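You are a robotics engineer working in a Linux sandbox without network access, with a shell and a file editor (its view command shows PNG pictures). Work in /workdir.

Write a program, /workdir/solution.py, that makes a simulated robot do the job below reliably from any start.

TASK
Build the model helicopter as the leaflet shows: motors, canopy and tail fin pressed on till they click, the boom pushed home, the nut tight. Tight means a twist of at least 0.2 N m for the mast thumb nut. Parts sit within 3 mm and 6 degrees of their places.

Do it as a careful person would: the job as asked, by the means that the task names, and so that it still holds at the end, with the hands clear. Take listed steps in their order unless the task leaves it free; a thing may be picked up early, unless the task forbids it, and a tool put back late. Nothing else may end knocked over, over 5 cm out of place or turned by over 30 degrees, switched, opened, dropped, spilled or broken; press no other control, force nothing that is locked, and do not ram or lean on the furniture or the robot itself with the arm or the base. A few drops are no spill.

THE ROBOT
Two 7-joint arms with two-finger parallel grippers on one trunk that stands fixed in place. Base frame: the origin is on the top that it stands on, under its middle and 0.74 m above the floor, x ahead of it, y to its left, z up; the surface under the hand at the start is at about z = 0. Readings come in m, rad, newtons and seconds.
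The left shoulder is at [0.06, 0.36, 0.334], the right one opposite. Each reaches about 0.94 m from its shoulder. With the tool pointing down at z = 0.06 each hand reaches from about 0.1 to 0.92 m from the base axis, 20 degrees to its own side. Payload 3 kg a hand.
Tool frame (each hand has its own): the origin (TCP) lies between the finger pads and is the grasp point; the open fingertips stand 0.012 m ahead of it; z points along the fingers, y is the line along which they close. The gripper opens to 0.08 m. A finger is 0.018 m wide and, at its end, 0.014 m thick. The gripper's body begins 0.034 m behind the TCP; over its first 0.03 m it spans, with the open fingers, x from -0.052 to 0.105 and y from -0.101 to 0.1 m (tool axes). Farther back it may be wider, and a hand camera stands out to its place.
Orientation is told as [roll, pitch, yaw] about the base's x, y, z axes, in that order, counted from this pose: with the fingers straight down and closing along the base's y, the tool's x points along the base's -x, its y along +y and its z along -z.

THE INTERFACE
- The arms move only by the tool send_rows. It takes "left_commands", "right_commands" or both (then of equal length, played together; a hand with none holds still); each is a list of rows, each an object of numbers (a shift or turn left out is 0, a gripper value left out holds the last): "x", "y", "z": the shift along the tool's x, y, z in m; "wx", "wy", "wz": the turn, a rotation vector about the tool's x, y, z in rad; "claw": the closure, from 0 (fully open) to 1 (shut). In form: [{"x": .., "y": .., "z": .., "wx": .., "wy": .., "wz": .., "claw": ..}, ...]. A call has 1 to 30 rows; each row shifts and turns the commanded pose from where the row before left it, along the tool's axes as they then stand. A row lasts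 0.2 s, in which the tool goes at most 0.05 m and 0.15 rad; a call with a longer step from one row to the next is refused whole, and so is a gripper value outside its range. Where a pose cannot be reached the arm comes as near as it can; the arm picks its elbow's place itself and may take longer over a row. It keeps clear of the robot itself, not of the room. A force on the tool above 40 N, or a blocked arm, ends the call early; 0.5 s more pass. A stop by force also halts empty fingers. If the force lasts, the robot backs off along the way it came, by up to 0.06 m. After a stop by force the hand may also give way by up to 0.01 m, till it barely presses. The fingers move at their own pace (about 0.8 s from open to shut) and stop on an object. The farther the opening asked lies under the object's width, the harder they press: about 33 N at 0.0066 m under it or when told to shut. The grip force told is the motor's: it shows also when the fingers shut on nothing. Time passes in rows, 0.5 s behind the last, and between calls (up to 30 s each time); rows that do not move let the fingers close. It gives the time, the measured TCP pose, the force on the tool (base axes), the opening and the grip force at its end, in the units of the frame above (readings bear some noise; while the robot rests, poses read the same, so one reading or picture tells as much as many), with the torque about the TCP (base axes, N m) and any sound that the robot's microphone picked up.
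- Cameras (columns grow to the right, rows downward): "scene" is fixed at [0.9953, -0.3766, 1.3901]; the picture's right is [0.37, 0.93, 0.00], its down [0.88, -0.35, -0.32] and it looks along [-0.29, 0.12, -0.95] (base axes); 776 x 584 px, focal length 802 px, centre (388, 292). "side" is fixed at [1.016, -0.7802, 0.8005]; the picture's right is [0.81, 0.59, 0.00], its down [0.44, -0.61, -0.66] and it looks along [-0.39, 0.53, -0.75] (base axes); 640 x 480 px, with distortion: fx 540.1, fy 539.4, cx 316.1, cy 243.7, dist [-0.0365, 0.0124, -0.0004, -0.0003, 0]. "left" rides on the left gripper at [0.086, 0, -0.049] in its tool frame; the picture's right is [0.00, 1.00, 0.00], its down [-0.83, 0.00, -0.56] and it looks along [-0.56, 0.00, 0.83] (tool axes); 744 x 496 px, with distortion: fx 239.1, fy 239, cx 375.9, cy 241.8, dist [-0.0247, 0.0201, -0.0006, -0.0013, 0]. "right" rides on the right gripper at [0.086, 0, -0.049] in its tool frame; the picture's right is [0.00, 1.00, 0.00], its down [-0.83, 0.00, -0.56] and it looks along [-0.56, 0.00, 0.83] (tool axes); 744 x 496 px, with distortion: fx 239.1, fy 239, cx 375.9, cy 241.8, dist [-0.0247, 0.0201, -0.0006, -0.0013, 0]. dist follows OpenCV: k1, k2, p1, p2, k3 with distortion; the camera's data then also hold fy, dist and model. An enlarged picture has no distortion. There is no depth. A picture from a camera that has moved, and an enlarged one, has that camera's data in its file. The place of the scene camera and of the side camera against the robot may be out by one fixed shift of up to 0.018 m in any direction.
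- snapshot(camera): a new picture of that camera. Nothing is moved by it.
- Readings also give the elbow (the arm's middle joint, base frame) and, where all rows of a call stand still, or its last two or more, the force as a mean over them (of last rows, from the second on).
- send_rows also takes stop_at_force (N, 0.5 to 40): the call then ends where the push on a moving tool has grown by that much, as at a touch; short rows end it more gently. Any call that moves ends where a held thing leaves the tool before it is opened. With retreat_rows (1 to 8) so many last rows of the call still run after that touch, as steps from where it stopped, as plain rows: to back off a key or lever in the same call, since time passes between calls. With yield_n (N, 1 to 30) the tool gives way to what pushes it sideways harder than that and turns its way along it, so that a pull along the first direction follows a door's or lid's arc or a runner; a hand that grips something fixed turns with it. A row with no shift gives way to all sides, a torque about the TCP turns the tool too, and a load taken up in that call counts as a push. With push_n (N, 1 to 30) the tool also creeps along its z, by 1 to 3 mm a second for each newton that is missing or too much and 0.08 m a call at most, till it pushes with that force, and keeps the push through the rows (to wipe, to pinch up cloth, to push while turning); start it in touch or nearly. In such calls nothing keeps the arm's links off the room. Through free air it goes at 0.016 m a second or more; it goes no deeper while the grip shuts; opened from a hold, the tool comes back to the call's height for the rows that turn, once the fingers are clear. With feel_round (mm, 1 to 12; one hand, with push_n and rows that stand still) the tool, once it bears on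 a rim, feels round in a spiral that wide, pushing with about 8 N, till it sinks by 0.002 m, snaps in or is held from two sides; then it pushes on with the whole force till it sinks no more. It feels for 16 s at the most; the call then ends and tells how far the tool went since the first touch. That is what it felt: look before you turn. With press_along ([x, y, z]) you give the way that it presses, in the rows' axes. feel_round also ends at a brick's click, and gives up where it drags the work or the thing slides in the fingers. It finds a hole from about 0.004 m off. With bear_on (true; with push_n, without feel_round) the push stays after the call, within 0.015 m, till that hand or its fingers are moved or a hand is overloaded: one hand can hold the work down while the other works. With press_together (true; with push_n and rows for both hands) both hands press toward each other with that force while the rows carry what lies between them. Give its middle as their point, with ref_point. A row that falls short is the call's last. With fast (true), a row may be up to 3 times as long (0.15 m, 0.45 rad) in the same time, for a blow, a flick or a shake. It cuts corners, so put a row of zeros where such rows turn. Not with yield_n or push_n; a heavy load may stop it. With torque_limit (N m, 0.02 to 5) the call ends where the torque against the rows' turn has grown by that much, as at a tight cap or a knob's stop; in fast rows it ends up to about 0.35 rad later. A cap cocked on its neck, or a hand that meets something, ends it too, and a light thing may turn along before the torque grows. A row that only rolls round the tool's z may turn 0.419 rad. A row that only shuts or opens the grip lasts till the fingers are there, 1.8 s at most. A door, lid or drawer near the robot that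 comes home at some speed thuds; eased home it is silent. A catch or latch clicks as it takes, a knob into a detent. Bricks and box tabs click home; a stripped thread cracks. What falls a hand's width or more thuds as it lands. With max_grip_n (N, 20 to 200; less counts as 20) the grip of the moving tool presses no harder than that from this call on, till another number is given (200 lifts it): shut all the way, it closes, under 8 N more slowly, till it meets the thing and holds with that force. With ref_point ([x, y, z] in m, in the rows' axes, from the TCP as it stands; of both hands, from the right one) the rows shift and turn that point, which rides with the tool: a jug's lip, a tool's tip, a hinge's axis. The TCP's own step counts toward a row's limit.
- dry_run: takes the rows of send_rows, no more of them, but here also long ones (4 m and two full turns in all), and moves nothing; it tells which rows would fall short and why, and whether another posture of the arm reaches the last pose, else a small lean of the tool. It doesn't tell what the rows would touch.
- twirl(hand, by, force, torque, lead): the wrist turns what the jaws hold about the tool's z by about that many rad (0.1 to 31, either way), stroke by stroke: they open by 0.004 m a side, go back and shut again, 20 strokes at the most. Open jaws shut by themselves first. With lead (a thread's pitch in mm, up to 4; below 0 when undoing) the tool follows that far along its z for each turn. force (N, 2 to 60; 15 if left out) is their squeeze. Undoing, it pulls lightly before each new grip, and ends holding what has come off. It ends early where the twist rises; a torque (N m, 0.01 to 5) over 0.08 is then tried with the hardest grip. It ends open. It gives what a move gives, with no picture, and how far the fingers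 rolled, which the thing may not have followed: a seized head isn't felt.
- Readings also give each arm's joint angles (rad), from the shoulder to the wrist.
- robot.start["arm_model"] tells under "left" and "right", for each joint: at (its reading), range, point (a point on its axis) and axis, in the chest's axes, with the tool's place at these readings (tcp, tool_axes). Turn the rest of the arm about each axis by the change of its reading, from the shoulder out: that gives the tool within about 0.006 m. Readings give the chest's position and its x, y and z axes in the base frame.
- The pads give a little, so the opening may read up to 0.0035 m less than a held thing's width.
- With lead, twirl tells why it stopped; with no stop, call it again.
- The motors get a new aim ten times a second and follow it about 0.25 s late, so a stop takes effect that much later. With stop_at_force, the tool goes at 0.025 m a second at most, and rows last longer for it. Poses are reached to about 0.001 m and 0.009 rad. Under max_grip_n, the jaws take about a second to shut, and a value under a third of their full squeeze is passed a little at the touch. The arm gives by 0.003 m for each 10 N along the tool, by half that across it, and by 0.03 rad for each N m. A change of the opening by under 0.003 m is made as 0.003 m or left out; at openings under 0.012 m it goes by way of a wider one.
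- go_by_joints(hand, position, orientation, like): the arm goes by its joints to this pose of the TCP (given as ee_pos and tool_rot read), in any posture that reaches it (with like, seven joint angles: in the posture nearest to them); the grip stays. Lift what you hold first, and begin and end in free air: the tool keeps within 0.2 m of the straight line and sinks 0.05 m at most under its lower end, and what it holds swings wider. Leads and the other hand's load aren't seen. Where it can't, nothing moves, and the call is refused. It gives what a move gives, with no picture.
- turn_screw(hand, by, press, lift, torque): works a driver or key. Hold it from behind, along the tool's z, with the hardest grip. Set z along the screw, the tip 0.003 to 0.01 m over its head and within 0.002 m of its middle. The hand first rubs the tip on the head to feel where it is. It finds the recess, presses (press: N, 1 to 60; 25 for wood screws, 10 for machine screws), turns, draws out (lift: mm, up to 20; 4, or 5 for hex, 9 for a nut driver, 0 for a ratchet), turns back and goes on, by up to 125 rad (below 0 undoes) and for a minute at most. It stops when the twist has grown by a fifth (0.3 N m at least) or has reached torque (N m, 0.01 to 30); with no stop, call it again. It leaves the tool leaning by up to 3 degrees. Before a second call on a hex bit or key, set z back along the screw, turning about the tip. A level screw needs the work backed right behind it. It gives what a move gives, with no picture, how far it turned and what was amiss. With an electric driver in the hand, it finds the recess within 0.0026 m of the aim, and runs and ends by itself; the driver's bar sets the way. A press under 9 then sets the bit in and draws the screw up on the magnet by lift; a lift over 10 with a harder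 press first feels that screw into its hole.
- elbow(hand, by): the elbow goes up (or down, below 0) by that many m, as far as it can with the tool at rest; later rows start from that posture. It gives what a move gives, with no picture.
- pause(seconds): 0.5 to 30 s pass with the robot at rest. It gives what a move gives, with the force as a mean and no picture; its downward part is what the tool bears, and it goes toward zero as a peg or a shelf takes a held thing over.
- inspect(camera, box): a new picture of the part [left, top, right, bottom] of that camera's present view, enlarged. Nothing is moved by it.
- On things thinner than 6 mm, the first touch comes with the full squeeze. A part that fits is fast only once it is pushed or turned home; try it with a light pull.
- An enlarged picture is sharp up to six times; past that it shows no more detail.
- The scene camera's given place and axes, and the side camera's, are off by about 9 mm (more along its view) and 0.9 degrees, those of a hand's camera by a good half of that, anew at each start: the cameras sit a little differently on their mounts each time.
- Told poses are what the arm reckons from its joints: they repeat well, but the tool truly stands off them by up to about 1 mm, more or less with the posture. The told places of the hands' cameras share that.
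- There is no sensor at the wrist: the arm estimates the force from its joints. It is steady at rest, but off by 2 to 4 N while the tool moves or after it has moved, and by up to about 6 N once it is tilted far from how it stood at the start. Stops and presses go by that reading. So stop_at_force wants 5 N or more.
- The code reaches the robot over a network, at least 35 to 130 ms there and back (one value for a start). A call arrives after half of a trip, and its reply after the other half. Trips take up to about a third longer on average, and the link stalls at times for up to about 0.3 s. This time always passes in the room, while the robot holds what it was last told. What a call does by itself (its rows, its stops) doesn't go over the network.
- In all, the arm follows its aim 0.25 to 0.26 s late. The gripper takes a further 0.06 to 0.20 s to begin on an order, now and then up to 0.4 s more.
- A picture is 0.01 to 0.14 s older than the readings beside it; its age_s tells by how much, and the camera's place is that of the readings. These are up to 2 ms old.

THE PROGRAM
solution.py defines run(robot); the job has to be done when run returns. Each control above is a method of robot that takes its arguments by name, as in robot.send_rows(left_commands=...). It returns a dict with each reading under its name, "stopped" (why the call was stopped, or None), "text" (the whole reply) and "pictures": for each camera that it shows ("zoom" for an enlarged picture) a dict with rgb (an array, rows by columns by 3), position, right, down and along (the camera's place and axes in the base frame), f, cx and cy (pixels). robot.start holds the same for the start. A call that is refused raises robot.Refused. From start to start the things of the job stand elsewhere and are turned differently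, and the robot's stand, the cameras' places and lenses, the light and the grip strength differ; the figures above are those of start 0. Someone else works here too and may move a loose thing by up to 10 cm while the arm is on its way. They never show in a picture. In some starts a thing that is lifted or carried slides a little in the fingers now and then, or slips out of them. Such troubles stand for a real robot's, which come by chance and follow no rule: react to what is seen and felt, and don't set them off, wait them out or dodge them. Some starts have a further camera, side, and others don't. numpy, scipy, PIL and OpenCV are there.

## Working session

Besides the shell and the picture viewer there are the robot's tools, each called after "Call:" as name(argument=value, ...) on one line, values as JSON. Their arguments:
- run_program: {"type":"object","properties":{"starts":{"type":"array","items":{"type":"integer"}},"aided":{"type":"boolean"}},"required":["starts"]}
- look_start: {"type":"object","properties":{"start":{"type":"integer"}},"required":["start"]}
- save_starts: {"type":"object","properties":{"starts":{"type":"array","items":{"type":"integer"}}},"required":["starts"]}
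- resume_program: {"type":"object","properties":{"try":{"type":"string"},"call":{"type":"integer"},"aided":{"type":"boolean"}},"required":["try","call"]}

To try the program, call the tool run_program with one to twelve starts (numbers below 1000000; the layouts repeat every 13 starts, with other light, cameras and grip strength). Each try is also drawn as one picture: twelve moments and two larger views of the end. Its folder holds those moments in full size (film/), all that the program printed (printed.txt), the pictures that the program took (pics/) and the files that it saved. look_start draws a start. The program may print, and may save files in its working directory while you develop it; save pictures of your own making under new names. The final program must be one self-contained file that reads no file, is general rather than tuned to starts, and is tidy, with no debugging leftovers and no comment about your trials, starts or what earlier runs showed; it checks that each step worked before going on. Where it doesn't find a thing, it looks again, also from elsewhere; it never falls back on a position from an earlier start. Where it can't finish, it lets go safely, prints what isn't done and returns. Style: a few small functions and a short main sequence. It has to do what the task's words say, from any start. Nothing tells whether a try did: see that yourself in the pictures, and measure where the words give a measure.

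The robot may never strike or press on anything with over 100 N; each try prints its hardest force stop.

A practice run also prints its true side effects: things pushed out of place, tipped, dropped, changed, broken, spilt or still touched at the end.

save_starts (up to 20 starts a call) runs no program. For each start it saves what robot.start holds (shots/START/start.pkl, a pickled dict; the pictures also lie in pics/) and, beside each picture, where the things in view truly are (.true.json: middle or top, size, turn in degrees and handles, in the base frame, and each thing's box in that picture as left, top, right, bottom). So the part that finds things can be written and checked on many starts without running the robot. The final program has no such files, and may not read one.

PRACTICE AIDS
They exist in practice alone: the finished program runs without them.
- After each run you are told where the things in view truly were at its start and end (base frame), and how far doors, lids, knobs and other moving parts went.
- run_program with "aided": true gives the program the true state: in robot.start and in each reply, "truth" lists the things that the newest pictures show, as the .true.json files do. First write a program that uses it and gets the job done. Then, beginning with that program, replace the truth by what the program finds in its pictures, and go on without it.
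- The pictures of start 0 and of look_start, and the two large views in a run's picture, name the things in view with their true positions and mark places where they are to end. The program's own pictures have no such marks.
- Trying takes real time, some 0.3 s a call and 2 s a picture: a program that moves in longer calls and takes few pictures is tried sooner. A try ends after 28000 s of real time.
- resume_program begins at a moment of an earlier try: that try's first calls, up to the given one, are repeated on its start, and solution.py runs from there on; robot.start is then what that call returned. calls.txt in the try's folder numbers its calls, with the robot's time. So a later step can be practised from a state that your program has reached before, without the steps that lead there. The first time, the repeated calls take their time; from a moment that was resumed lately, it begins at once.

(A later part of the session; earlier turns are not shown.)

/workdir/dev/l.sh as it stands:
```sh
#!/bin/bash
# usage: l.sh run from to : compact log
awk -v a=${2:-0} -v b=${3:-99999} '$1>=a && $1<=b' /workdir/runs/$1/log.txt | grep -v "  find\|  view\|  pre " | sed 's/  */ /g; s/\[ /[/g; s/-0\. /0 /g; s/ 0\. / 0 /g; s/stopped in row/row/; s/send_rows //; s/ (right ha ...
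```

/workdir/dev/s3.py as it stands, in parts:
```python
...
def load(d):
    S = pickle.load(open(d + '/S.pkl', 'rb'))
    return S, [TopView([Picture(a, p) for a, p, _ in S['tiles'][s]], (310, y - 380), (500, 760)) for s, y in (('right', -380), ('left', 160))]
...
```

```bash
cd /workdir; for f in runs/02[0-5]_start*/log.txt; do grep -H "left the tool\|slipped\|thud" $f | cut -c1-200 | sed 's/  */ /g'; done | head -40; echo; cat runs/02[2-5]_start?/log.txt | grep "load:" | sed 's/.*load:[a-z_]* //; s/ d .*//' | awk '{n=$0; sub(/ sh.*/,"",n); s[n]=s[n]" "$NF} END{for(k in s) print k":"s[k]}'
```

```text
runs/022_start1/log.txt: 42 68s send_rows right {} [ 563.2 -320.5 127.8] F [0.7, -2.4, 0.5] open 0.0 ['stopped in row 5 (right hand): the held thing left the tool']
runs/022_start1/log.txt: 42 68s TROUBLE the right arm did not get where it should (stopped in row 5 (right hand): the held thing left the tool; the commanded pose is now the measured one)
runs/022_start8/log.txt: 176 234s send_rows right {} [ 610.1 -138.7 104.3] F [-0.3, -0.3, -0.6] open 0.01 ['stopped in row 4 (right hand): the held thing left the tool']
runs/022_start8/log.txt: 176 234s TROUBLE the right arm did not get where it should (stopped in row 4 (right hand): the held thing left the tool; the commanded pose is now the measured one)
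runs/024_start2/log.txt: 231 308s send_rows left {} [575.8 -51.4 191.4] F [-1.5, -1.3, 1.3] open 0.0 ['heard: thud', 'stopped in row 8 (left hand): the held thing left the tool']
runs/024_start2/log.txt: 231 308s TROUBLE the left arm did not get where it should (stopped in row 8 (left hand): the held thing left the tool; the commanded pose is now the measured one)
runs/024_start3/log.txt: 83 123s send_rows right {} [ 661.2 -190. 139.9] F [-0.4, -0.1, 0.2] open 0.0 ['stopped in row 8 (right hand): the held thing left the tool']
runs/024_start3/log.txt: 83 123s TROUBLE the right arm did not get where it should (stopped in row 8 (right hand): the held thing left the tool; the commanded pose is now the measured one)
runs/025_start100/log.txt: 239 299s send_rows right {} [ 514.8 -246.7 263.6] F [-0.3, -1.3, -2.1] open 0.0637 ['heard: thud']
runs/025_start100/log.txt: 252 316s send_rows right {} [ 514.3 -246.7 257.4] F [0.2, -0.9, 0.0] open 0.0637 ['heard: thud']
runs/025_start100/log.txt: 297 361s send_rows left {} [540.1 -62.3 239.8] F [0.9, -0.5, -1.0] open 0.0639 ['heard: thud']
runs/025_start100/log.txt: 364 440s send_rows right {} [ 514.4 -246.5 264.4] F [1.5, -1.2, -0.7] open 0.0639 ['heard: thud']
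runs/025_start100/log.txt: 393 478s send_rows right {} [ 513. -247.1 262.7] F [-0.2, -3.2, 0.2] open 0.0639 ['heard: thud']
runs/025_start100/log.txt: 437 522s send_rows right {} [ 514.6 -246. 256.5] F [-1.5, -2.7, 0.1] open 0.0699 ['heard: thud, thud']
runs/025_start101/log.txt: 312 421s send_rows left {} [511.2 -15.3 240.1] F [-0.1, 0.7, -2.7] open 0.0643 ['heard: thud']
runs/025_start101/log.txt: 327 447s send_rows right {} [ 511.5 -250.2 262.9] F [-1.8, -4.0, 0.0] open 0.064 ['heard: thud']
runs/025_start101/log.txt: 391 516s send_rows right {} [ 515. -299.7 261.2] F [-1.2, -3.9, -1.7] open 0.0639 ['heard: thud']
runs/025_start101/log.txt: 407 536s send_rows right {} [ 509.3 -250.2 264. ] F [-0.1, -3.9, 0.2] open 0.0643 ['heard: thud']
runs/025_start102/log.txt: 43 69s send_rows right {} [ 545.2 -306. 140.4] F [1.7, -0.9, -0.5] open 0.0643 ['heard: thud']
runs/025_start102/log.txt: 59 92s send_rows right {} [ 541.6 -234.5 240. ] F [1.6, -0.5, -0.1] open 0.0637 ['heard: thud']
runs/025_start102/log.txt: 119 148s send_rows right {} [ 525.5 -339.3 240.3] F [2.5, -2.0, 0.2] open 0.0637 ['heard: thud']
runs/025_start102/log.txt: 132 168s send_rows right {} [ 525.4 -263.7 263.4] F [0.9, 1.3, -0.4] open 0.0643 ['heard: thud']
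runs/025_start102/log.txt: 145 186s send_rows right {} [ 525.5 -263.9 261.6] F [0.9, 1.2, -0.4] open 0.0642 ['heard: thud']
runs/025_start4/log.txt: 900 1343s send_rows right {'torque_limit': 0.3} [ 550.7 -206.9 201.4] F [-0.5, -2.5, -0.5] open 0.0 ['stopped in row 30 (right hand): the held thing left the tool']

balance bar: 0.70
battery: 0.74 0.71 0.68 0.71 0.68 0.77 0.74 0.73 0.70 0.61 0.72 0.64 0.67 0.74 0.59 0.79 0.77 0.73 0.68 0.54 0.69 0.76 0.69 0.70
nut: 0.63
boom: 0.82 0.86 0.85 0.81 0.59 0.79 0.56 0.84
yellow rotor: 0.28 0.26 0.39 0.34 0.38 0.38 0.70
black rotor: 0.57 0.31 0.59
white gear: 0.57 0.41 0.60 0.38 0.57 0.47 0.43 0.33 0.28 0.43 0.82 0.27
red motor: 0.84 0.75 0.83 0.80 0.82 0.78 0.77 0.83 0.82 0.55 0.71 0.74 0.38 0.75 0.46
grey gear: 0.50 0.39 0.60 0.55 0.60 0.54 0.35 0.43 0.31
canopy: 0.86 0.88 0.89 0.90 0.87 0.90 0.90 0.67 0.79 0.82
fin: 0.84 0.63 0.76 0.80 0.64 0.65 0.78
blue motor: 0.79 0.80 0.83 0.82 0.80 0.80 0.76 0.81 0.81 0.35 0.76 0.78
sleeve: 0.77 0.95
swash plate: 0.70 0.79 0.86 0.69 0.70 0.71 0.40 0.27 0.21 0.26 0.44 0.65
```

```bash
cd /workdir && cat dev/y2.py dev/d1.py dev/d2.py; ls runs/025_start100 | head -40; git status 2>/dev/null | head -3
```

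```text
import os
K = int(os.getcwd().split('start')[-1].split('_')[0].split('/')[0]) if 'start' in os.getcwd() else 0
_nominal = _run
def _tiles(b, tag):
    out = []
    for arm in b.arms: arm.make_way()
    for arm, y in zip(b.arms, (160, -380)):
        for aside in (-60, 60):
            x, yy = 560, y + aside
            arm.rise(330); arm.move(grip_pose((x, yy, 330), 180, 15))
            corners = [(x + dx, yy + dy) for dx in (-250, 0) for dy in (-380, 0)]
            tiles = [arm.look(box(a, a + 250, c, c + 380, MAT, MAT)[0], 5) for a, c in corners]
            out.append((corners[0], [(dict(rgb=cv2.imencode('.png', t.rgb)[1], f=t.f, cx=t.centre[0], cy=t.centre[1]), t.pose) for t in tiles]))
        arm.make_way()
    pickle.dump(dict(views=out, truth=dict(NOW['truth']), state=state_of(b), dropped=list(DROPPED)), open(f'D{tag}.pkl', 'wb'))
DROPPED = []
def _run(robot):
    if K < 100: return _nominal(robot)
    rng = np.random.default_rng(K); b = Bench(robot)
    for arm in b.arms: arm.rise(330); arm.calibrate()
    stage = (0, 4, 7)[K % 3]
    b.survey(PARTS)
    for step in STEPS[:stage]:
        try: persist(b, step)
        except Trouble: stage = STEPS.index(step) + 1; break
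    for k, step in enumerate(STEPS[stage:]):
        NOW['step'] = step.name
        try:
            plan = b.plan(step)
            arm, grip = plan[:2] if plan else b.best_grip(step._replace(leans=(0, 20, 40), headings=(0, 90, 180, 270)), b.arms)
            take(b, arm, step.name, grip)
            goal = level(z=step.depth + 45 + 40 * (step.name == 'boom') - 32 * (step.name == 'boom')) @ b.loose['chassis'] @ (plan[2] if plan else step.seat) @ grip
            goal = level(z=max(0, 240 - goal[2, 3]) * (k % 2)) @ goal
            arm.other.make_way(); arm.rise(max(goal[2, 3], 140))
            poses = arm.path([level(z=arm.aim[2, 3] - goal[2, 3]) @ goal]); rows = rows_along(poses)
            n = int(len(rows) * rng.uniform(0.45, 1.0)); rows[min(n, len(rows) - 1)]['claw'] = 0.2
            rows, poses = rows[:n + 3], poses[:n + 4]
            arm.part = None; arm.aim = poses[-1]; arm.send(rows); arm.open_to(70); arm.aim = arm.pose; arm.rise(330)
            say('DROP', step.name, poses[min(n + 1, len(poses) - 1)][:3, 3]); DROPPED.append(step.name)
        except (Trouble, robot.Refused) as e:
            for arm in b.arms: arm.part = None; arm.aim = arm.pose; arm.open_to(70); arm.rise(330)
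        if k % 3 == 2 or step is STEPS[-1]: _tiles(b, k)
import sys, glob
exec(open('solution.py').read())
def views_of(path, which=range(4)):
    D = pickle.load(open(path, 'rb'))
    return D, [TopView([Picture(dict(d, rgb=cv2.imdecode(d['rgb'], 1)), p) for d, p in tiles], corner, (500, 760)) for k, (corner, tiles) in enumerate(D['views']) if k in which]
if __name__ == '__main__':
    ims = []
    for p in ('runs/025_start100/D9.pkl', 'runs/025_start101/D5.pkl', 'runs/025_start102/D5.pkl'):
        D, V = views_of(p, (3,))
        ims.append(V[0].rgb.clip(0, 255).astype(np.uint8)[150:750, 150:])
        print(p, [(n, D['truth'][NAMES.get(n, n)]['tilt']) for n in D['dropped']])
    cv2.imwrite('m.png', np.vstack(ims)[..., ::-1])
import sys
argv = sys.argv[1:]
exec(open('dev/d1.py').read().split("if __name__")[0])
say = lambda *a: None
SETS = {'100/D2': ['white gear', 'grey gear', 'swash plate'], '100/D5': ['boom', 'black rotor'], '100/D8': ['yellow rotor', 'fin', 'sleeve', 'balance bar'],
        '101/D2': ['boom', 'fin', 'black rotor'], '101/D5': ['yellow rotor', 'nut', 'sleeve', 'balance bar'], '102/D2': ['red motor', 'blue motor', 'battery'], '102/D5': ['canopy', 'white gear', 'grey gear']}
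items = []
import os
for arg in argv or SETS:
    key, _, only = arg.partition(':')
    D, V = views_of(f'runs/025_start{key}.pkl'); st = D['state']
    known = {**st['loose'], **{n: st['loose']['chassis'] @ s for n, s in st['fitted'].items()}}
    for n in D['dropped']:
        f = f'/tmp/known_{key[:3]}_{n}.npy'
        if os.path.exists(f): known[n] = np.load(f)
    for v in V: v.balance(apply(st['board'], grid((150, 400, 0), 10)))
    for name in SETS[key]:
        if only and only not in name: continue
        for v in V:
            v.unclaimed = np.pad(np.ones(v.size[::-1] - 2, np.uint8), 1)
            for n, T in known.items():
                if n != name: v.claim(PARTS[n], T)
        t = time.time(); part = PARTS[name]
        pose, merit = find_fallen(V, part, st['board'], [])
        tr = D['truth'][NAMES.get(name, name)]; c = apply(pose, (part.corners.min(0) + part.corners.max(0)) / 2)
        err = (c - 1000 * np.array(tr['centre']))
        if norm(err) < 9: np.save(f'/tmp/known_{key[:3]}_{name}.npy', pose)
        print(key, name.ljust(13), '%.0fs merit %.2f' % (time.time() - t, merit), 'err', err.round(), 'tilt %.0f true' % np.degrees(np.arccos(pose[2, 2].clip(-1, 1))), tr['tilt'], 'z', tr['centre'][2], flush=True)
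        v = min(V, key=lambda v: norm(v.project(c) / v.size - .5)); im = v.rgb.clip(0, 255).astype(np.uint8).copy()
        for u in v.edges(part, pose)[1] - .5: cv2.circle(im, (int(u[0] * 16), int(u[1] * 16)), 6, (255, 0, 255), -1, cv2.LINE_AA, 4)
        u = v.project(c).astype(int); im = np.pad(im, ((150, 150), (150, 150), (0, 0)))[u[1]:u[1] + 300, u[0]:u[0] + 300].copy()
        cv2.putText(im, f'{key} {name}', (3, 14), 0, .5, (255, 255, 0), 1); items.append(im)
items += [items[0] * 0] * (-len(items) % 5)
cv2.imwrite(os.environ.get('OUT', 'm.png'), np.vstack([np.hstack(items[i:i + 5]) for i in range(0, len(items), 5)])[..., ::-1])
D2.pkl
D5.pkl
D8.pkl
D9.pkl
calls.txt
film
film.png
joints.pkl
log.pkl
log.txt
pics
printed.txt
solution.py
state_116.pkl
state_140.pkl
state_166.pkl
state_30.pkl
state_74.pkl
```

```bash
cd /workdir && for r in "022_start1 36 46" "022_start8 168 180" "024_start2 222 236" "024_start3 74 88"; do set -- $r; echo "== $1"; dev/l.sh $1 $2 $3 150; python3 - <<E
import pickle,numpy as np
J=pickle.load(open('runs/$1/joints.pkl','rb'))
for j in J:
    if $2+4<=j[0]<=$3-3: print(j[0],j[1],np.round(np.array(j[2])*1000))
E
done; sed -n 36,46p runs/024_start3/calls.txt | cut -c1-200
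```

```text
== 022_start1
 40 64s held red motor 16.8 of 18.0 32.8
 42 68s right {} [563.2 -320.5 127.8] F [0.7, -2.4, 0.5] open 0.0 ['row 5: the held thing left the tool']
 42 68s TROUBLE the right arm did not get where it should (row 5: the held thing left the tool; the commanded pose is now the measured one)
== 022_start8
 174 232s held canopy 46.7 of 48.7 32.6
 176 234s right {} [610.1 -138.7 104.3] F [-0.3, -0.3, -0.6] open 0.01 ['row 4: the held thing left the tool']
 176 234s TROUBLE the right arm did not get where it should (row 4: the held thing left the tool; the commanded pose is now the measured one)
== 024_start2
 222 294s plan ('left head 270 lean 42', 'left head 270 lean 42')
 225 300s fit 39 part:approach grey gear sh 0.63 d [-1.38 0.65 -0.07 0 0 10.93] at [608.66 200.29 28.57]
 229 305s held grey gear 16.8 of 18.0 37.7
 231 308s left {} [575.8 -51.4 191.4] F [-1.5, -1.3, 1.3] open 0.0 ['heard: thud', 'row 8: the held thing left the tool']
 231 308s TROUBLE the left arm did not get where it should (row 8: the held thing left the tool; the commanded pose is now the measured one)
226 left [608. 200.  69.]
227 left [609. 200.  31.]
228 left [609. 200.  28.]
229 left [609. 200.  28.]
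230 left [609. 200.  59.]
231 left [576. -51. 191.]
232 left [576. -51. 192.]
233 left [576. -51. 191.]
== 024_start3
 76 113s fit 10 part:approach blue motor sh 0.75 d [0.21 0.91 -0.11 0 0 5.23] at [699.26 -224.1 36.31]
 81 119s held blue motor 16.7 of 18.0 43.4
 83 123s right {} [661.2 -190. 139.9] F [-0.4, -0.1, 0.2] open 0.0 ['row 8: the held thing left the tool']
 83 123s TROUBLE the right arm did not get where it should (row 8: the held thing left the tool; the commanded pose is now the measured one)
78 right [ 699. -224.   39.]
79 right [ 699. -224.   37.]
80 right [ 699. -224.   36.]
81 right [ 699. -224.   36.]
82 right [ 700. -224.   66.]
83 right [ 661. -190.  140.]
84 left [430. 376. 339.]
85 right [ 661. -190.  140.]
36 65.2 s inspect
37 66.1 s send_rows
38 68.3 s send_rows
39 69.1 s send_rows
40 70.1 s send_rows
41 71.5 s send_rows
42 73.9 s send_rows
43 74.0 s inspect
44 74.4 s inspect
45 76.0 s send_rows
46 76.1 s inspectTraceback (most recent call last):
  File "<stdin>", line 2, in <module>
FileNotFoundError: [Errno 2] No such file or directory: 'runs/022_start1/joints.pkl'
Traceback (most recent call last):
  File "<stdin>", line 2, in <module>
FileNotFoundError: [Errno 2] No such file or directory: 'runs/022_start8/joints.pkl'
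```

```bash
cd /workdir && cat runs/02[45]_start?/log.txt | grep "fit [0-9]* check:" | sed 's/.*check:[a-z_]* //; s/ at .*//; s/  */ /g' | sort | awk '{print}' | cut -c1-80 | paste - - | column -t -s$'\t' | head -50; cat runs/02[0-5]_start*/log.txt | grep "calibrate" | sed 's/.* sh //; s/ d .*//' | sort | tr '\n' ' '; cat runs/025_start4/printed.txt | tail -5
```

```text
0.56 0.56 0.58 0.61 0.61 0.61 0.62 0.62 0.62 0.62 0.62 0.63 0.63 0.64 0.64 0.64 0.64 0.65 0.65 0.65 0.68 0.69 0.69 0.74 0.74 0.75 0.77 0.77 0.79 0.80 0.83 0.83  970 1441s TROUBLE the nut does not get tight
 994 1464s TROUBLE not found: chassis
1012 1509s TROUBLE not found: chassis
1030 1557s TROUBLE not found: chassis
1338 2170s END real 9592 s cpu 352 s mem 453bash: column: command not found
```

```bash
cd /workdir && cat runs/02[45]_start?/log.txt | grep "fit [0-9]* check:" | sed 's/.*check:[a-z_]* //; s/ at .*//; s/  */ /g' | sort | cut -c1-80 | paste - - 
```

```text
balance bar sh 0.80 d [-0.06 0.17 -0.76 0.03 -0.06 -0.02]	battery sh 0.57 d [ 0.42 0.11 -1.58 -0.06 0.22 -0.19]
battery sh 0.59 d [ 0.34 -0.09 0.51 0.04 0.19 0.79]	battery sh 0.59 d [ 0.72 0.15 0.09 -0.29 0.37 1.52]
battery sh 0.60 d [ 0.55 -0.12 1.54 0.1 0.27 1.69]	battery sh 0.65 d [ 0.51 -0.05 0.88 0.02 0.24 0.26]
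battery sh 0.71 d [-0.09 0.02 1.08 0.08 0.01 0.88]	battery sh 0.75 d [-0.6 0.05 1.35 0.02 -0.43 -0.5 ]
battery sh 0.82 d [ 0.48 -0.04 1.8 0.07 0.3 1.09]	black rotor sh 0.33 d [ 0.05 0.29 -16.32 -0.2 0.01 5.1 ]
black rotor sh 0.34 d [ -0.03 0.28 -16.27 -0.2 0.01 4.97]	black rotor sh 0.34 d [ 0. 0.28 -16.63 -0.17 0.03 5.11]
black rotor sh 0.34 d [ 0.03 0.32 -16.38 -0.21 0.03 4.9 ]	black rotor sh 0.35 d [ 0.07 0.25 -16.59 -0.17 0.05 4.99]
black rotor sh 0.36 d [ 0.14 0.31 -16.67 -0.16 0.04 5.11]	black rotor sh 0.57 d [ 0.12 -0.1 0.58 0.18 0.3 -0.11]
black rotor sh 0.67 d [-0.06 0.01 0.3 -0.03 0.6 0.51]	blue motor sh 0.63 d [ 0.17 -0.03 -0.04 0.05 -0.01 0. ]
blue motor sh 0.64 d [ 0.1 0.02 -0.15 0. 0.04 -0. ]	blue motor sh 0.64 d [-0.02 0.07 0.17 -0.04 0.02 0. ]
blue motor sh 0.67 d [ 0.17 -0.05 0.13 -0.04 -0.02 0. ]	blue motor sh 0.74 d [ 0.04 0.05 0.2 -0.02 -0.07 0. ]
blue motor sh 0.75 d [ 0.01 0.02 0.15 -0.04 -0.02 -0. ]	blue motor sh 0.75 d [ 0.04 0.04 0.14 0.01 -0.06 0. ]
blue motor sh 0.76 d [ 0.03 -0.02 0.24 -0.04 0.05 -0. ]	boom sh 0.86 d [ 0.63 -0.16 0.04 -0.22 0.15 0.76]
boom sh 0.86 d [-0.03 -0.06 -0.03 -0.27 0.37 0.3 ]	boom sh 0.88 d [ 0.1 -0.12 -0.02 -0.18 0.33 0.68]
boom sh 0.90 d [ 0.5 -0.04 -0.02 -0.27 0.17 0.46]	boom sh 0.90 d [ 0.6 -0.22 0.04 -0.21 0.21 1.16]
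canopy sh 0.62 d [-0.66 0.36 0.8 -0.02 0.05 -0.56]	canopy sh 0.65 d [-0.49 0.28 1.08 0.02 0.03 0.07]
canopy sh 0.66 d [-0.44 0.38 0.78 -0.05 0.1 0.12]	canopy sh 0.72 d [-0.43 0.23 0.87 0.02 -0.03 -0.21]
canopy sh 0.72 d [-0.66 0.41 1.08 0.01 0.09 -0.68]	canopy sh 0.78 d [-0.77 0.46 1.26 -0.02 0.1 -0.64]
canopy sh 0.82 d [-0.27 0.29 0.92 0.07 0. -0.38]	canopy sh 0.84 d [-0.24 0.29 0.86 0.09 0. -0.16]
fin sh 0.60 d [ 0.84 0.24 -4.64 -0.3 0.78 0.62]	fin sh 0.65 d [ 0.65 0.22 -5.52 -0.13 0.42 -1.11]
fin sh 0.66 d [ 0.74 0.24 -5.81 -0.13 0.51 -1.06]	fin sh 0.67 d [ 0.7 0.21 -6.06 -0.15 0.49 -1.58]
fin sh 0.68 d [ 0.57 0.25 -5.3 -0.03 0.41 -0.51]	fin sh 0.68 d [ 0.67 0.23 -5.32 -0.07 0.48 -0.54]
fin sh 0.72 d [ 0.81 0.16 -3.76 -0.17 0.6 2.58]	fin sh 0.72 d [ 1.06 0.17 -4.19 -0.24 0.64 1.87]
fin sh 0.73 d [ 0.83 0.15 -3.83 -0.15 0.57 2.61]	fin sh 0.73 d [ 0.83 0.15 -4.15 -0.16 0.55 2.27]
fin sh 0.75 d [ 0.83 0.15 -3.46 -0.16 0.51 2.74]	fin sh 0.77 d [ 0.82 0.19 -3.73 -0.11 0.57 2.84]
fin sh 0.81 d [ 0.28 0.02 -1.63 -0.22 0.34 0.88]	fin sh 0.84 d [ 0.14 -0.03 0.93 -0.15 0.48 0.39]
fin sh 0.85 d [ 0.07 0. 0.43 -0.16 0.41 2.93]	grey gear sh 0.48 d [-0.29 0.1 -1.29 -0.05 -0.06 -0. ]
grey gear sh 0.51 d [-0.33 0.09 -1.16 -0.03 -0.19 0. ]	grey gear sh 0.52 d [-0.34 0.03 -0.8 -0.06 -0.14 0. ]
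grey gear sh 0.53 d [-0.13 0.18 -0.87 -0.04 -0.05 -0. ]	grey gear sh 0.53 d [-0.45 -0.06 -0.63 -0.02 -0.2 0. ]
grey gear sh 0.57 d [-0.16 0.15 -0.46 -0. -0.15 0. ]	grey gear sh 0.58 d [-0.1 0.15 -0.87 -0.1 -0.12 -0. ]
nut sh 0.60 d [ 0.18 -0.01 0.36 0.04 0.09 0. ]	red motor sh 0.74 d [ 0.01 0.05 -0.02 -0.23 -0.12 -0. ]
red motor sh 0.77 d [ 0.04 0.03 0.09 -0.18 -0.07 -0. ]	red motor sh 0.80 d [-0.09 -0.04 0.26 -0.09 -0.15 -0. ]
red motor sh 0.80 d [-0.1 -0.07 -0.19 -0.17 -0.11 -0. ]	red motor sh 0.81 d [ 0.06 -0.06 0.27 0.08 -0.21 -0. ]
red motor sh 0.82 d [-0.07 -0.08 0.14 -0.09 -0.13 -0. ]	red motor sh 0.82 d [-0.11 -0.04 0.06 -0.1 -0.14 0. ]
red motor sh 0.84 d [ 0.08 -0.1 -0.13 0.21 -0.15 -0. ]	red motor sh 0.85 d [ 0.11 -0.1 -0.08 0.2 -0.18 0. ]
sleeve sh 0.75 d [-0.03 0.2 -0.02 -0.04 -0.22 -0. ]	sleeve sh 0.87 d [-0.07 0.25 -0.69 -0.08 -0.07 0. ]
swash plate sh 0.71 d [ 0.09 -0.13 -0.72 0.13 0.14 -0.13]	swash plate sh 0.71 d [-0.08 -0.23 -0.58 0.11 -0.04 -0.63]
swash plate sh 0.74 d [-0.1 0.1 -1.07 0.02 -0.17 0.18]	swash plate sh 0.74 d [-0.17 -0.03 -1.46 0.11 -0.08 0.19]
swash plate sh 0.76 d [-0.02 -0.22 -0.65 0.05 0.09 0.29]	swash plate sh 0.79 d [-0.01 -0.05 -0.54 0.06 0.12 -0.25]
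white gear sh 0.51 d [ 0. -0.24 -0.03 0.08 0.01 -0. ]	white gear sh 0.51 d [-0.11 0.06 -0.48 -0.08 0.06 0. ]
white gear sh 0.51 d [-0.36 0.28 -0.53 -0. -0.2 -0. ]	white gear sh 0.53 d [-0.03 -0.33 -0.63 0.14 0.06 -0. ]
white gear sh 0.53 d [-0.21 0.17 -0.02 -0.08 -0.17 0. ]	white gear sh 0.55 d [ 0.3 -0.23 -0.65 0.17 0.04 -0. ]
white gear sh 0.55 d [-0.09 0.23 -0.3 -0.09 0.01 -0. ]	white gear sh 0.69 d [-0.13 -0.17 -0.04 0.09 -0.07 0. ]
yellow rotor sh 0.11 d [ 0.01 0.2 -11.83 -0.09 -0.01 -0.31]	yellow rotor sh 0.12 d [-0.01 0.13 -8.13 -0.05 -0.01 -2.65]
yellow rotor sh 0.12 d [-0.06 0.14 -8.9 -0.03 -0.03 -2.48]	yellow rotor sh 0.13 d [ 0.01 0.13 -8.13 -0.06 -0.01 -2.61]
yellow rotor sh 0.13 d [ 0.04 0.19 -12.47 -0.11 -0. -0.16]	yellow rotor sh 0.13 d [-0.02 0.14 -8.34 -0.05 -0.02 -1.71]
yellow rotor sh 0.54 d [ 0.12 -0.04 1.06 -0.04 -0.41 -0.1 ]	
```

```bash
cd /workdir && grep -h "the right\|the left" runs/02[2-5]_start*/log.txt | grep -v TROUBLE | sed 's/  */ /g' | cut -c1-260 | head -8; grep -n "TROUBLE" runs/025_start8/log.txt runs/025_start0/log.txt runs/024_start*/log.txt | cut -c1-170 | head -50; grep -rh "fell short\|out of reach\|as near as" runs/*/printed.txt | head -5 | cut -c1-400
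```

```text
 49 74s send_rows right {'push_n': 11, 'feel_round': 2.5} [ 502.1 -297.6 68.9] F [-0.8, 1.6, 1.6] open 0.0169 ['the right tool went since the first touch: [-0.0007, 0.0005, -0.0097]', 'heard: snap', 'stopped in row 10 (right hand): it sank and bears again, or 
 138 184s send_rows right {'push_n': 11, 'feel_round': 2.5} [ 500.1 -342.2 63.1] F [-0.4, 2.3, 2.4] open 0.0236 ['the right tool went since the first touch: [-0.0032, -0.0018, -0.0067]', 'stopped in row 10 (right hand): it sank and bears again, or is held from
 78 127s send_rows right {'push_n': 11, 'feel_round': 2.5} [ 517.1 -286.6 69.2] F [5.3, -2.3, 7.8] open 0.017 ['the right tool went since the first touch: [-0.0003, -0.002, 0.0]']
 386 529s send_rows left {'push_n': 24, 'feel_round': 2.5} [ 512.6 -107.2 49. ] F [0.7, 2.6, 1.7] open 0.01 ['the left tool went since the first touch: [0.0029, -0.0375, 0.0001]', 'stopped in row 10 (left hand): it sank and bears again, or is held from two sid
 445 607s send_rows right {} [512. 80.8 39.2] F [-0.7, -0.5, 1.0] open 0.0132 ['the right upper arm leant on something, up to 6 N']
 450 613s send_rows right {} [510.6 79.4 62.9] F [0.9, -1.0, 0.8] open 0.013 ['the right upper arm leant on something, up to 5 N']
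 457 618s send_rows right {} [510. 80.1 93.9] F [0.3, -0.4, -0.1] open 0.022 ['the right upper arm leant on something, up to 5 N']
 458 620s send_rows right {} [510.5 80.7 300.2] F [-0.2, -0.2, 1.7] open 0.022 ['the right upper arm leant on something, up to 5 N']
runs/025_start8/log.txt:120: 280  391s TROUBLE the left arm did not get where it should (out of reach)
runs/025_start8/log.txt:121: 284  395s TROUBLE the left arm did not get where it should (out of reach)
runs/025_start8/log.txt:122: 288  399s TROUBLE the left arm did not get where it should (out of reach)
runs/025_start8/log.txt:123: 292  404s TROUBLE the left arm did not get where it should (out of reach)
runs/025_start8/log.txt:124: 293  404s TROUBLE the left arm did not get where it should (out of reach)
runs/025_start8/log.txt:125: 294  406s TROUBLE the left arm did not get where it should (out of reach)
runs/025_start8/log.txt:126: 294  406s TROUBLE the left arm did not get where it should (out of reach)
runs/025_start8/log.txt:127: 297  408s TROUBLE the left arm did not get where it should (out of reach)
runs/025_start0/log.txt:141: 284  401s TROUBLE the swash plate is not where it was
runs/025_start0/log.txt:235: 529  714s TROUBLE the black rotor does not sit right
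runs/025_start0/log.txt:244: 550  738s TROUBLE the black rotor does not sit right
runs/025_start0/log.txt:253: 571  760s TROUBLE the black rotor does not sit right
runs/025_start0/log.txt:262: 592  783s TROUBLE the black rotor does not sit right
runs/025_start0/log.txt:271: 613  806s TROUBLE the black rotor does not sit right
runs/025_start0/log.txt:280: 634  830s TROUBLE the black rotor does not sit right
runs/025_start0/log.txt:281: 634  830s TROUBLE the black rotor does not sit right
runs/024_start0/log.txt:186: 428  556s TROUBLE the fin does not sit right
runs/024_start0/log.txt:196: 449  580s TROUBLE the fin does not sit right
runs/024_start0/log.txt:206: 470  608s TROUBLE the fin does not sit right
runs/024_start0/log.txt:216: 491  638s TROUBLE the fin does not sit right
runs/024_start0/log.txt:226: 514  666s TROUBLE the fin does not sit right
runs/024_start0/log.txt:236: 535  692s TROUBLE the fin does not sit right
runs/024_start0/log.txt:237: 535  692s TROUBLE the fin does not sit right
runs/024_start1/log.txt:222: 500  676s TROUBLE the yellow rotor is not where it was
runs/024_start1/log.txt:229: 521  703s TROUBLE the yellow rotor is not where it was
runs/024_start1/log.txt:236: 542  728s TROUBLE the yellow rotor is not where it was
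runs/024_start1/log.txt:243: 563  754s TROUBLE the yellow rotor is not where it was
runs/024_start1/log.txt:250: 584  780s TROUBLE the yellow rotor is not where it was
runs/024_start1/log.txt:257: 605  806s TROUBLE the yellow rotor is not where it was
runs/024_start1/log.txt:258: 605  806s TROUBLE the yellow rotor is not where it was
runs/024_start2/log.txt:112: 231  308s TROUBLE the left arm did not get where it should (stopped in row 8 (left hand): the held thing left the tool; the commanded pose is
runs/024_start2/log.txt:199: 456  581s TROUBLE the fin does not sit right
runs/024_start2/log.txt:209: 477  605s TROUBLE the fin does not sit right
runs/024_start2/log.txt:219: 498  630s TROUBLE the fin does not sit right
runs/024_start2/log.txt:229: 519  653s TROUBLE the fin does not sit right
runs/024_start2/log.txt:239: 540  678s TROUBLE the fin does not sit right
runs/024_start2/log.txt:249: 561  703s TROUBLE the fin does not sit right
runs/024_start2/log.txt:250: 561  703s TROUBLE the fin does not sit right
runs/024_start3/log.txt:43:  83  123s TROUBLE the right arm did not get where it should (stopped in row 8 (right hand): the held thing left the tool; the commanded pose i
runs/024_start3/log.txt:58: 102  140s TROUBLE not found: blue motor
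runs/024_start3/log.txt:73: 120  159s TROUBLE not found: blue motor
runs/024_start3/log.txt:88: 138  177s TROUBLE not found: blue motor
runs/024_start3/log.txt:103: 156  193s TROUBLE not found: blue motor
runs/024_start3/log.txt:118: 174  212s TROUBLE not found: blue motor
runs/024_start3/log.txt:119: 174  212s TROUBLE not found: blue motor
runs/024_start4/log.txt:121: 258  346s TROUBLE the swash plate is not where it was
runs/024_start4/log.txt:162: 356  468s TROUBLE the helicopter is not where it was
runs/024_start4/log.txt:180: 403  525s TROUBLE the helicopter is not where it was
runs/024_start4/log.txt:198: 447  579s TROUBLE the helicopter is not where it was
runs/024_start4/log.txt:216: 496  637s TROUBLE the helicopter is not where it was
TROUBLE the right arm did not get where it should (out of reach)
TROUBLE the right arm did not get where it should (out of reach)
 464  628s TROUBLE the right arm did not get where it should (out of reach)
 272  399s TROUBLE the left arm did not get where it should (out of reach)
 274  404s TROUBLE the left arm did not get where it should (out of reach)
```

```bash
cd /workdir && grep -l "leant on" runs/02*/log.txt; dev/l.sh 025_start8 270 300 140; python3 - <<E
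import pickle,numpy as np
J=pickle.load(open('runs/025_start8/joints.pkl','rb'))
for j in J:
    if 272<=j[0]<=300: print(j[0],j[1],np.round(np.array(j[2])*1000,1), j[3], j[4])
E
grep -rh -i "commanded" runs/*/printed.txt | sed 's/[0-9.-]\+/N/g' | cut -c1-260 | sort | uniq -c | sort -rn | head -8
```

```text
runs/022_start1/log.txt
 274 379s fit 43 model:check grey gear sh 0.71 d [-0.17 -0.21 -0.43 0 0 0.5 ] at [572.38 -22.02 49.96]
 275 379s fit 44 check:fit grey gear sh 0.53 d [-0.13 0.18 -0.87 -0.04 -0.05 0 ] at [572.42 -21.78 85.09]
 275 379s TRUTH ([0.573, -0.021, 0.092], 43.0, 0, [0.085, 0.099]) ([0.574, -0.033, 0.104], 93.0, 0, [0.009, 0.198])
 275 379s ===== swash plate
 279 389s fit 45 part:glance swash plate sh 0.73 d [0.79 0.1 0.27 0 0 -4.3 ] at [715.47 19.66 9.17]
 280 391s TROUBLE the left arm did not get where it should (out of reach)
 284 395s TROUBLE the left arm did not get where it should (out of reach)
 288 399s TROUBLE the left arm did not get where it should (out of reach)
 292 404s TROUBLE the left arm did not get where it should (out of reach)
 293 404s TROUBLE the left arm did not get where it should (out of reach)
 294 406s TROUBLE the left arm did not get where it should (out of reach)
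 294 406s TROUBLE the left arm did not get where it should (out of reach)
 297 408s TROUBLE the left arm did not get where it should (out of reach)
 297 408s END real 700 s cpu 68 s mem 282
272 left [429.3 375.  339.9] [0.002, 0.004, -0.002] [0.148, -0.567, -0.171, 2.594, -0.105, 1.115, 0.047]
273 right [538.4 -22.7 247.9] [-0.002, -0.006, 0.002] [0.18, 0.222, 0.454, 2.035, -0.129, 0.908, 0.702]
276 right [538.3 -23.1 300.1] [-0.002, -0.006, 0.0] [0.173, 0.154, 0.461, 1.977, -0.086, 1.025, 0.672]
277 right [ 430.9 -595.5  341.3] [-0.003, 0.002, 0.002] [-0.323, -0.342, -0.225, 2.403, -0.089, 1.075, -0.496]
278 left [735.8  20.3 130.7] [-0.004, 0.258, 0.002] [0.417, 1.225, 0.052, 0.592, 0.063, 1.559, 0.435]
280 left [734.9  20.7 174.3] [-0.004, 0.258, 0.002] [0.424, 1.248, 0.042, 0.436, 0.073, 1.689, 0.443]
281 left [734.8  20.8 174.2] [-0.004, 0.258, 0.002] [0.424, 1.248, 0.042, 0.436, 0.073, 1.689, 0.443]
282 left [732.7  22.2 195.5] [-0.004, 0.258, 0.002] [0.421, 1.208, 0.049, 0.454, 0.068, 1.712, 0.447]
283 left [732.1  22.4 198.5] [-0.004, 0.258, 0.002] [0.407, 1.164, 0.086, 0.529, 0.037, 1.681, 0.452]
284 left [732.6  22.2 200.7] [-0.004, 0.256, 0.002] [0.408, 1.175, 0.084, 0.506, 0.037, 1.691, 0.452]
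285 left [732.5  22.1 200.7] [-0.004, 0.256, 0.002] [0.408, 1.175, 0.086, 0.506, 0.037, 1.693, 0.452]
286 left [730.7  23.2 215.4] [-0.004, 0.256, 0.002] [0.401, 1.129, 0.099, 0.55, 0.026, 1.693, 0.456]
287 left [730.2  22.9 222.2] [-0.004, 0.256, 0.002] [0.408, 1.187, 0.096, 0.428, 0.026, 1.758, 0.459]
288 left [729.8  23.2 225.8] [-0.005, 0.255, 0.002] [0.407, 1.171, 0.098, 0.449, 0.026, 1.752, 0.459]
289 left [729.8  23.2 225.7] [-0.005, 0.255, 0.002] [0.407, 1.171, 0.098, 0.449, 0.026, 1.752, 0.459]
290 left [727.6  24.2 240.7] [-0.005, 0.253, 0.002] [0.405, 1.119, 0.096, 0.506, 0.031, 1.745, 0.461]
291 left [726.9  25.1 246.8] [-0.005, 0.255, 0.002] [0.405, 1.131, 0.096, 0.466, 0.03, 1.773, 0.461]
292 left [726.6  25.4 249.2] [-0.005, 0.253, 0.002] [0.405, 1.127, 0.098, 0.466, 0.03, 1.775, 0.463]
293 left [724.6  26.  256.9] [-0.007, 0.251, 0.002] [0.407, 1.185, 0.117, 0.342, 0.009, 1.84, 0.469]
294 left [723.   26.9 268.7] [-0.005, 0.249, 0.002] [0.391, 1.042, 0.124, 0.574, 0.009, 1.751, 0.468]
295 left [721.8  27.6 278.8] [-0.005, 0.248, 0.002] [0.396, 1.066, 0.122, 0.504, 0.009, 1.794, 0.471]
296 left [720.8  27.5 283.8] [-0.005, 0.246, 0.002] [0.403, 1.115, 0.12, 0.4, 0.009, 1.847, 0.473]
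297 left [720.3  28.  286.2] [-0.005, 0.246, 0.002] [0.403, 1.112, 0.12, 0.401, 0.009, 1.85, 0.473]
      3  N  Ns     send_rows right {'stop_at_force': N} [ N N  N] F [N, N, N] open N ['stopped in row N (right hand): the force on the tool changed by as much as was asked; the commanded pose now ']
      1 start pos [ N N   N] F [N, N, N] T [N, N, N] open N grip N stop stopped in row N (right hand): the force on the tool changed by as much as was asked; the commanded pose now lies on the row's line, as far along as the tool got ["stopped in row N (right hand): t
      1 slide pos [ N N   N] F [N, N, N] T [N, N, N] open N grip N stop stopped in row N (right hand): the force on the tool changed by as much as was asked; the commanded pose now lies on the row's line, as far along as the tool got ["stopped in row N (right hand): t
      1 opened pos [ N N   N ] F [N, N, N] T [N, N, N] open N grip N ['stops so far: N, the hardest at N N', 'stopped in row N (right hand): the force on the tool passed its limit at N N (the readings are from after the stop); the commanded pose is now the me']
      1 feel pos [N N  N] F [N, N, N] T [N, N, N] open N grip N ['the left tool went since the first touch: [N, N, N]', 'stopped in row N (left hand): it sank and bears again, or is held from two sides; the commanded pose is now the measured one']
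      1 feel pos [ N N   N] F [N, N, N] T [N, N, N] open N grip N stop stopped in row N (right hand): it sank and bears again, or is held from two sides; the commanded pose is now the measured one ['the right tool went since the first touch: [N, N, N]', 'stopped in ro
      1 entry pos [N N   N] F [N, N, N] T [N, N, N] open N grip N ["stopped in row N (left hand): the force on the tool changed by as much as was asked; the commanded pose now lies on the row's line, as far along as t"]
      1 entry pos [ N N   N] F [N, N, N] T [N, N, N] open N grip N stop stopped in row N (right hand): the force on the tool changed by as much as was asked; the commanded pose now lies on the row's line, as far along as the tool got ["stopped in row N (right hand): t
```

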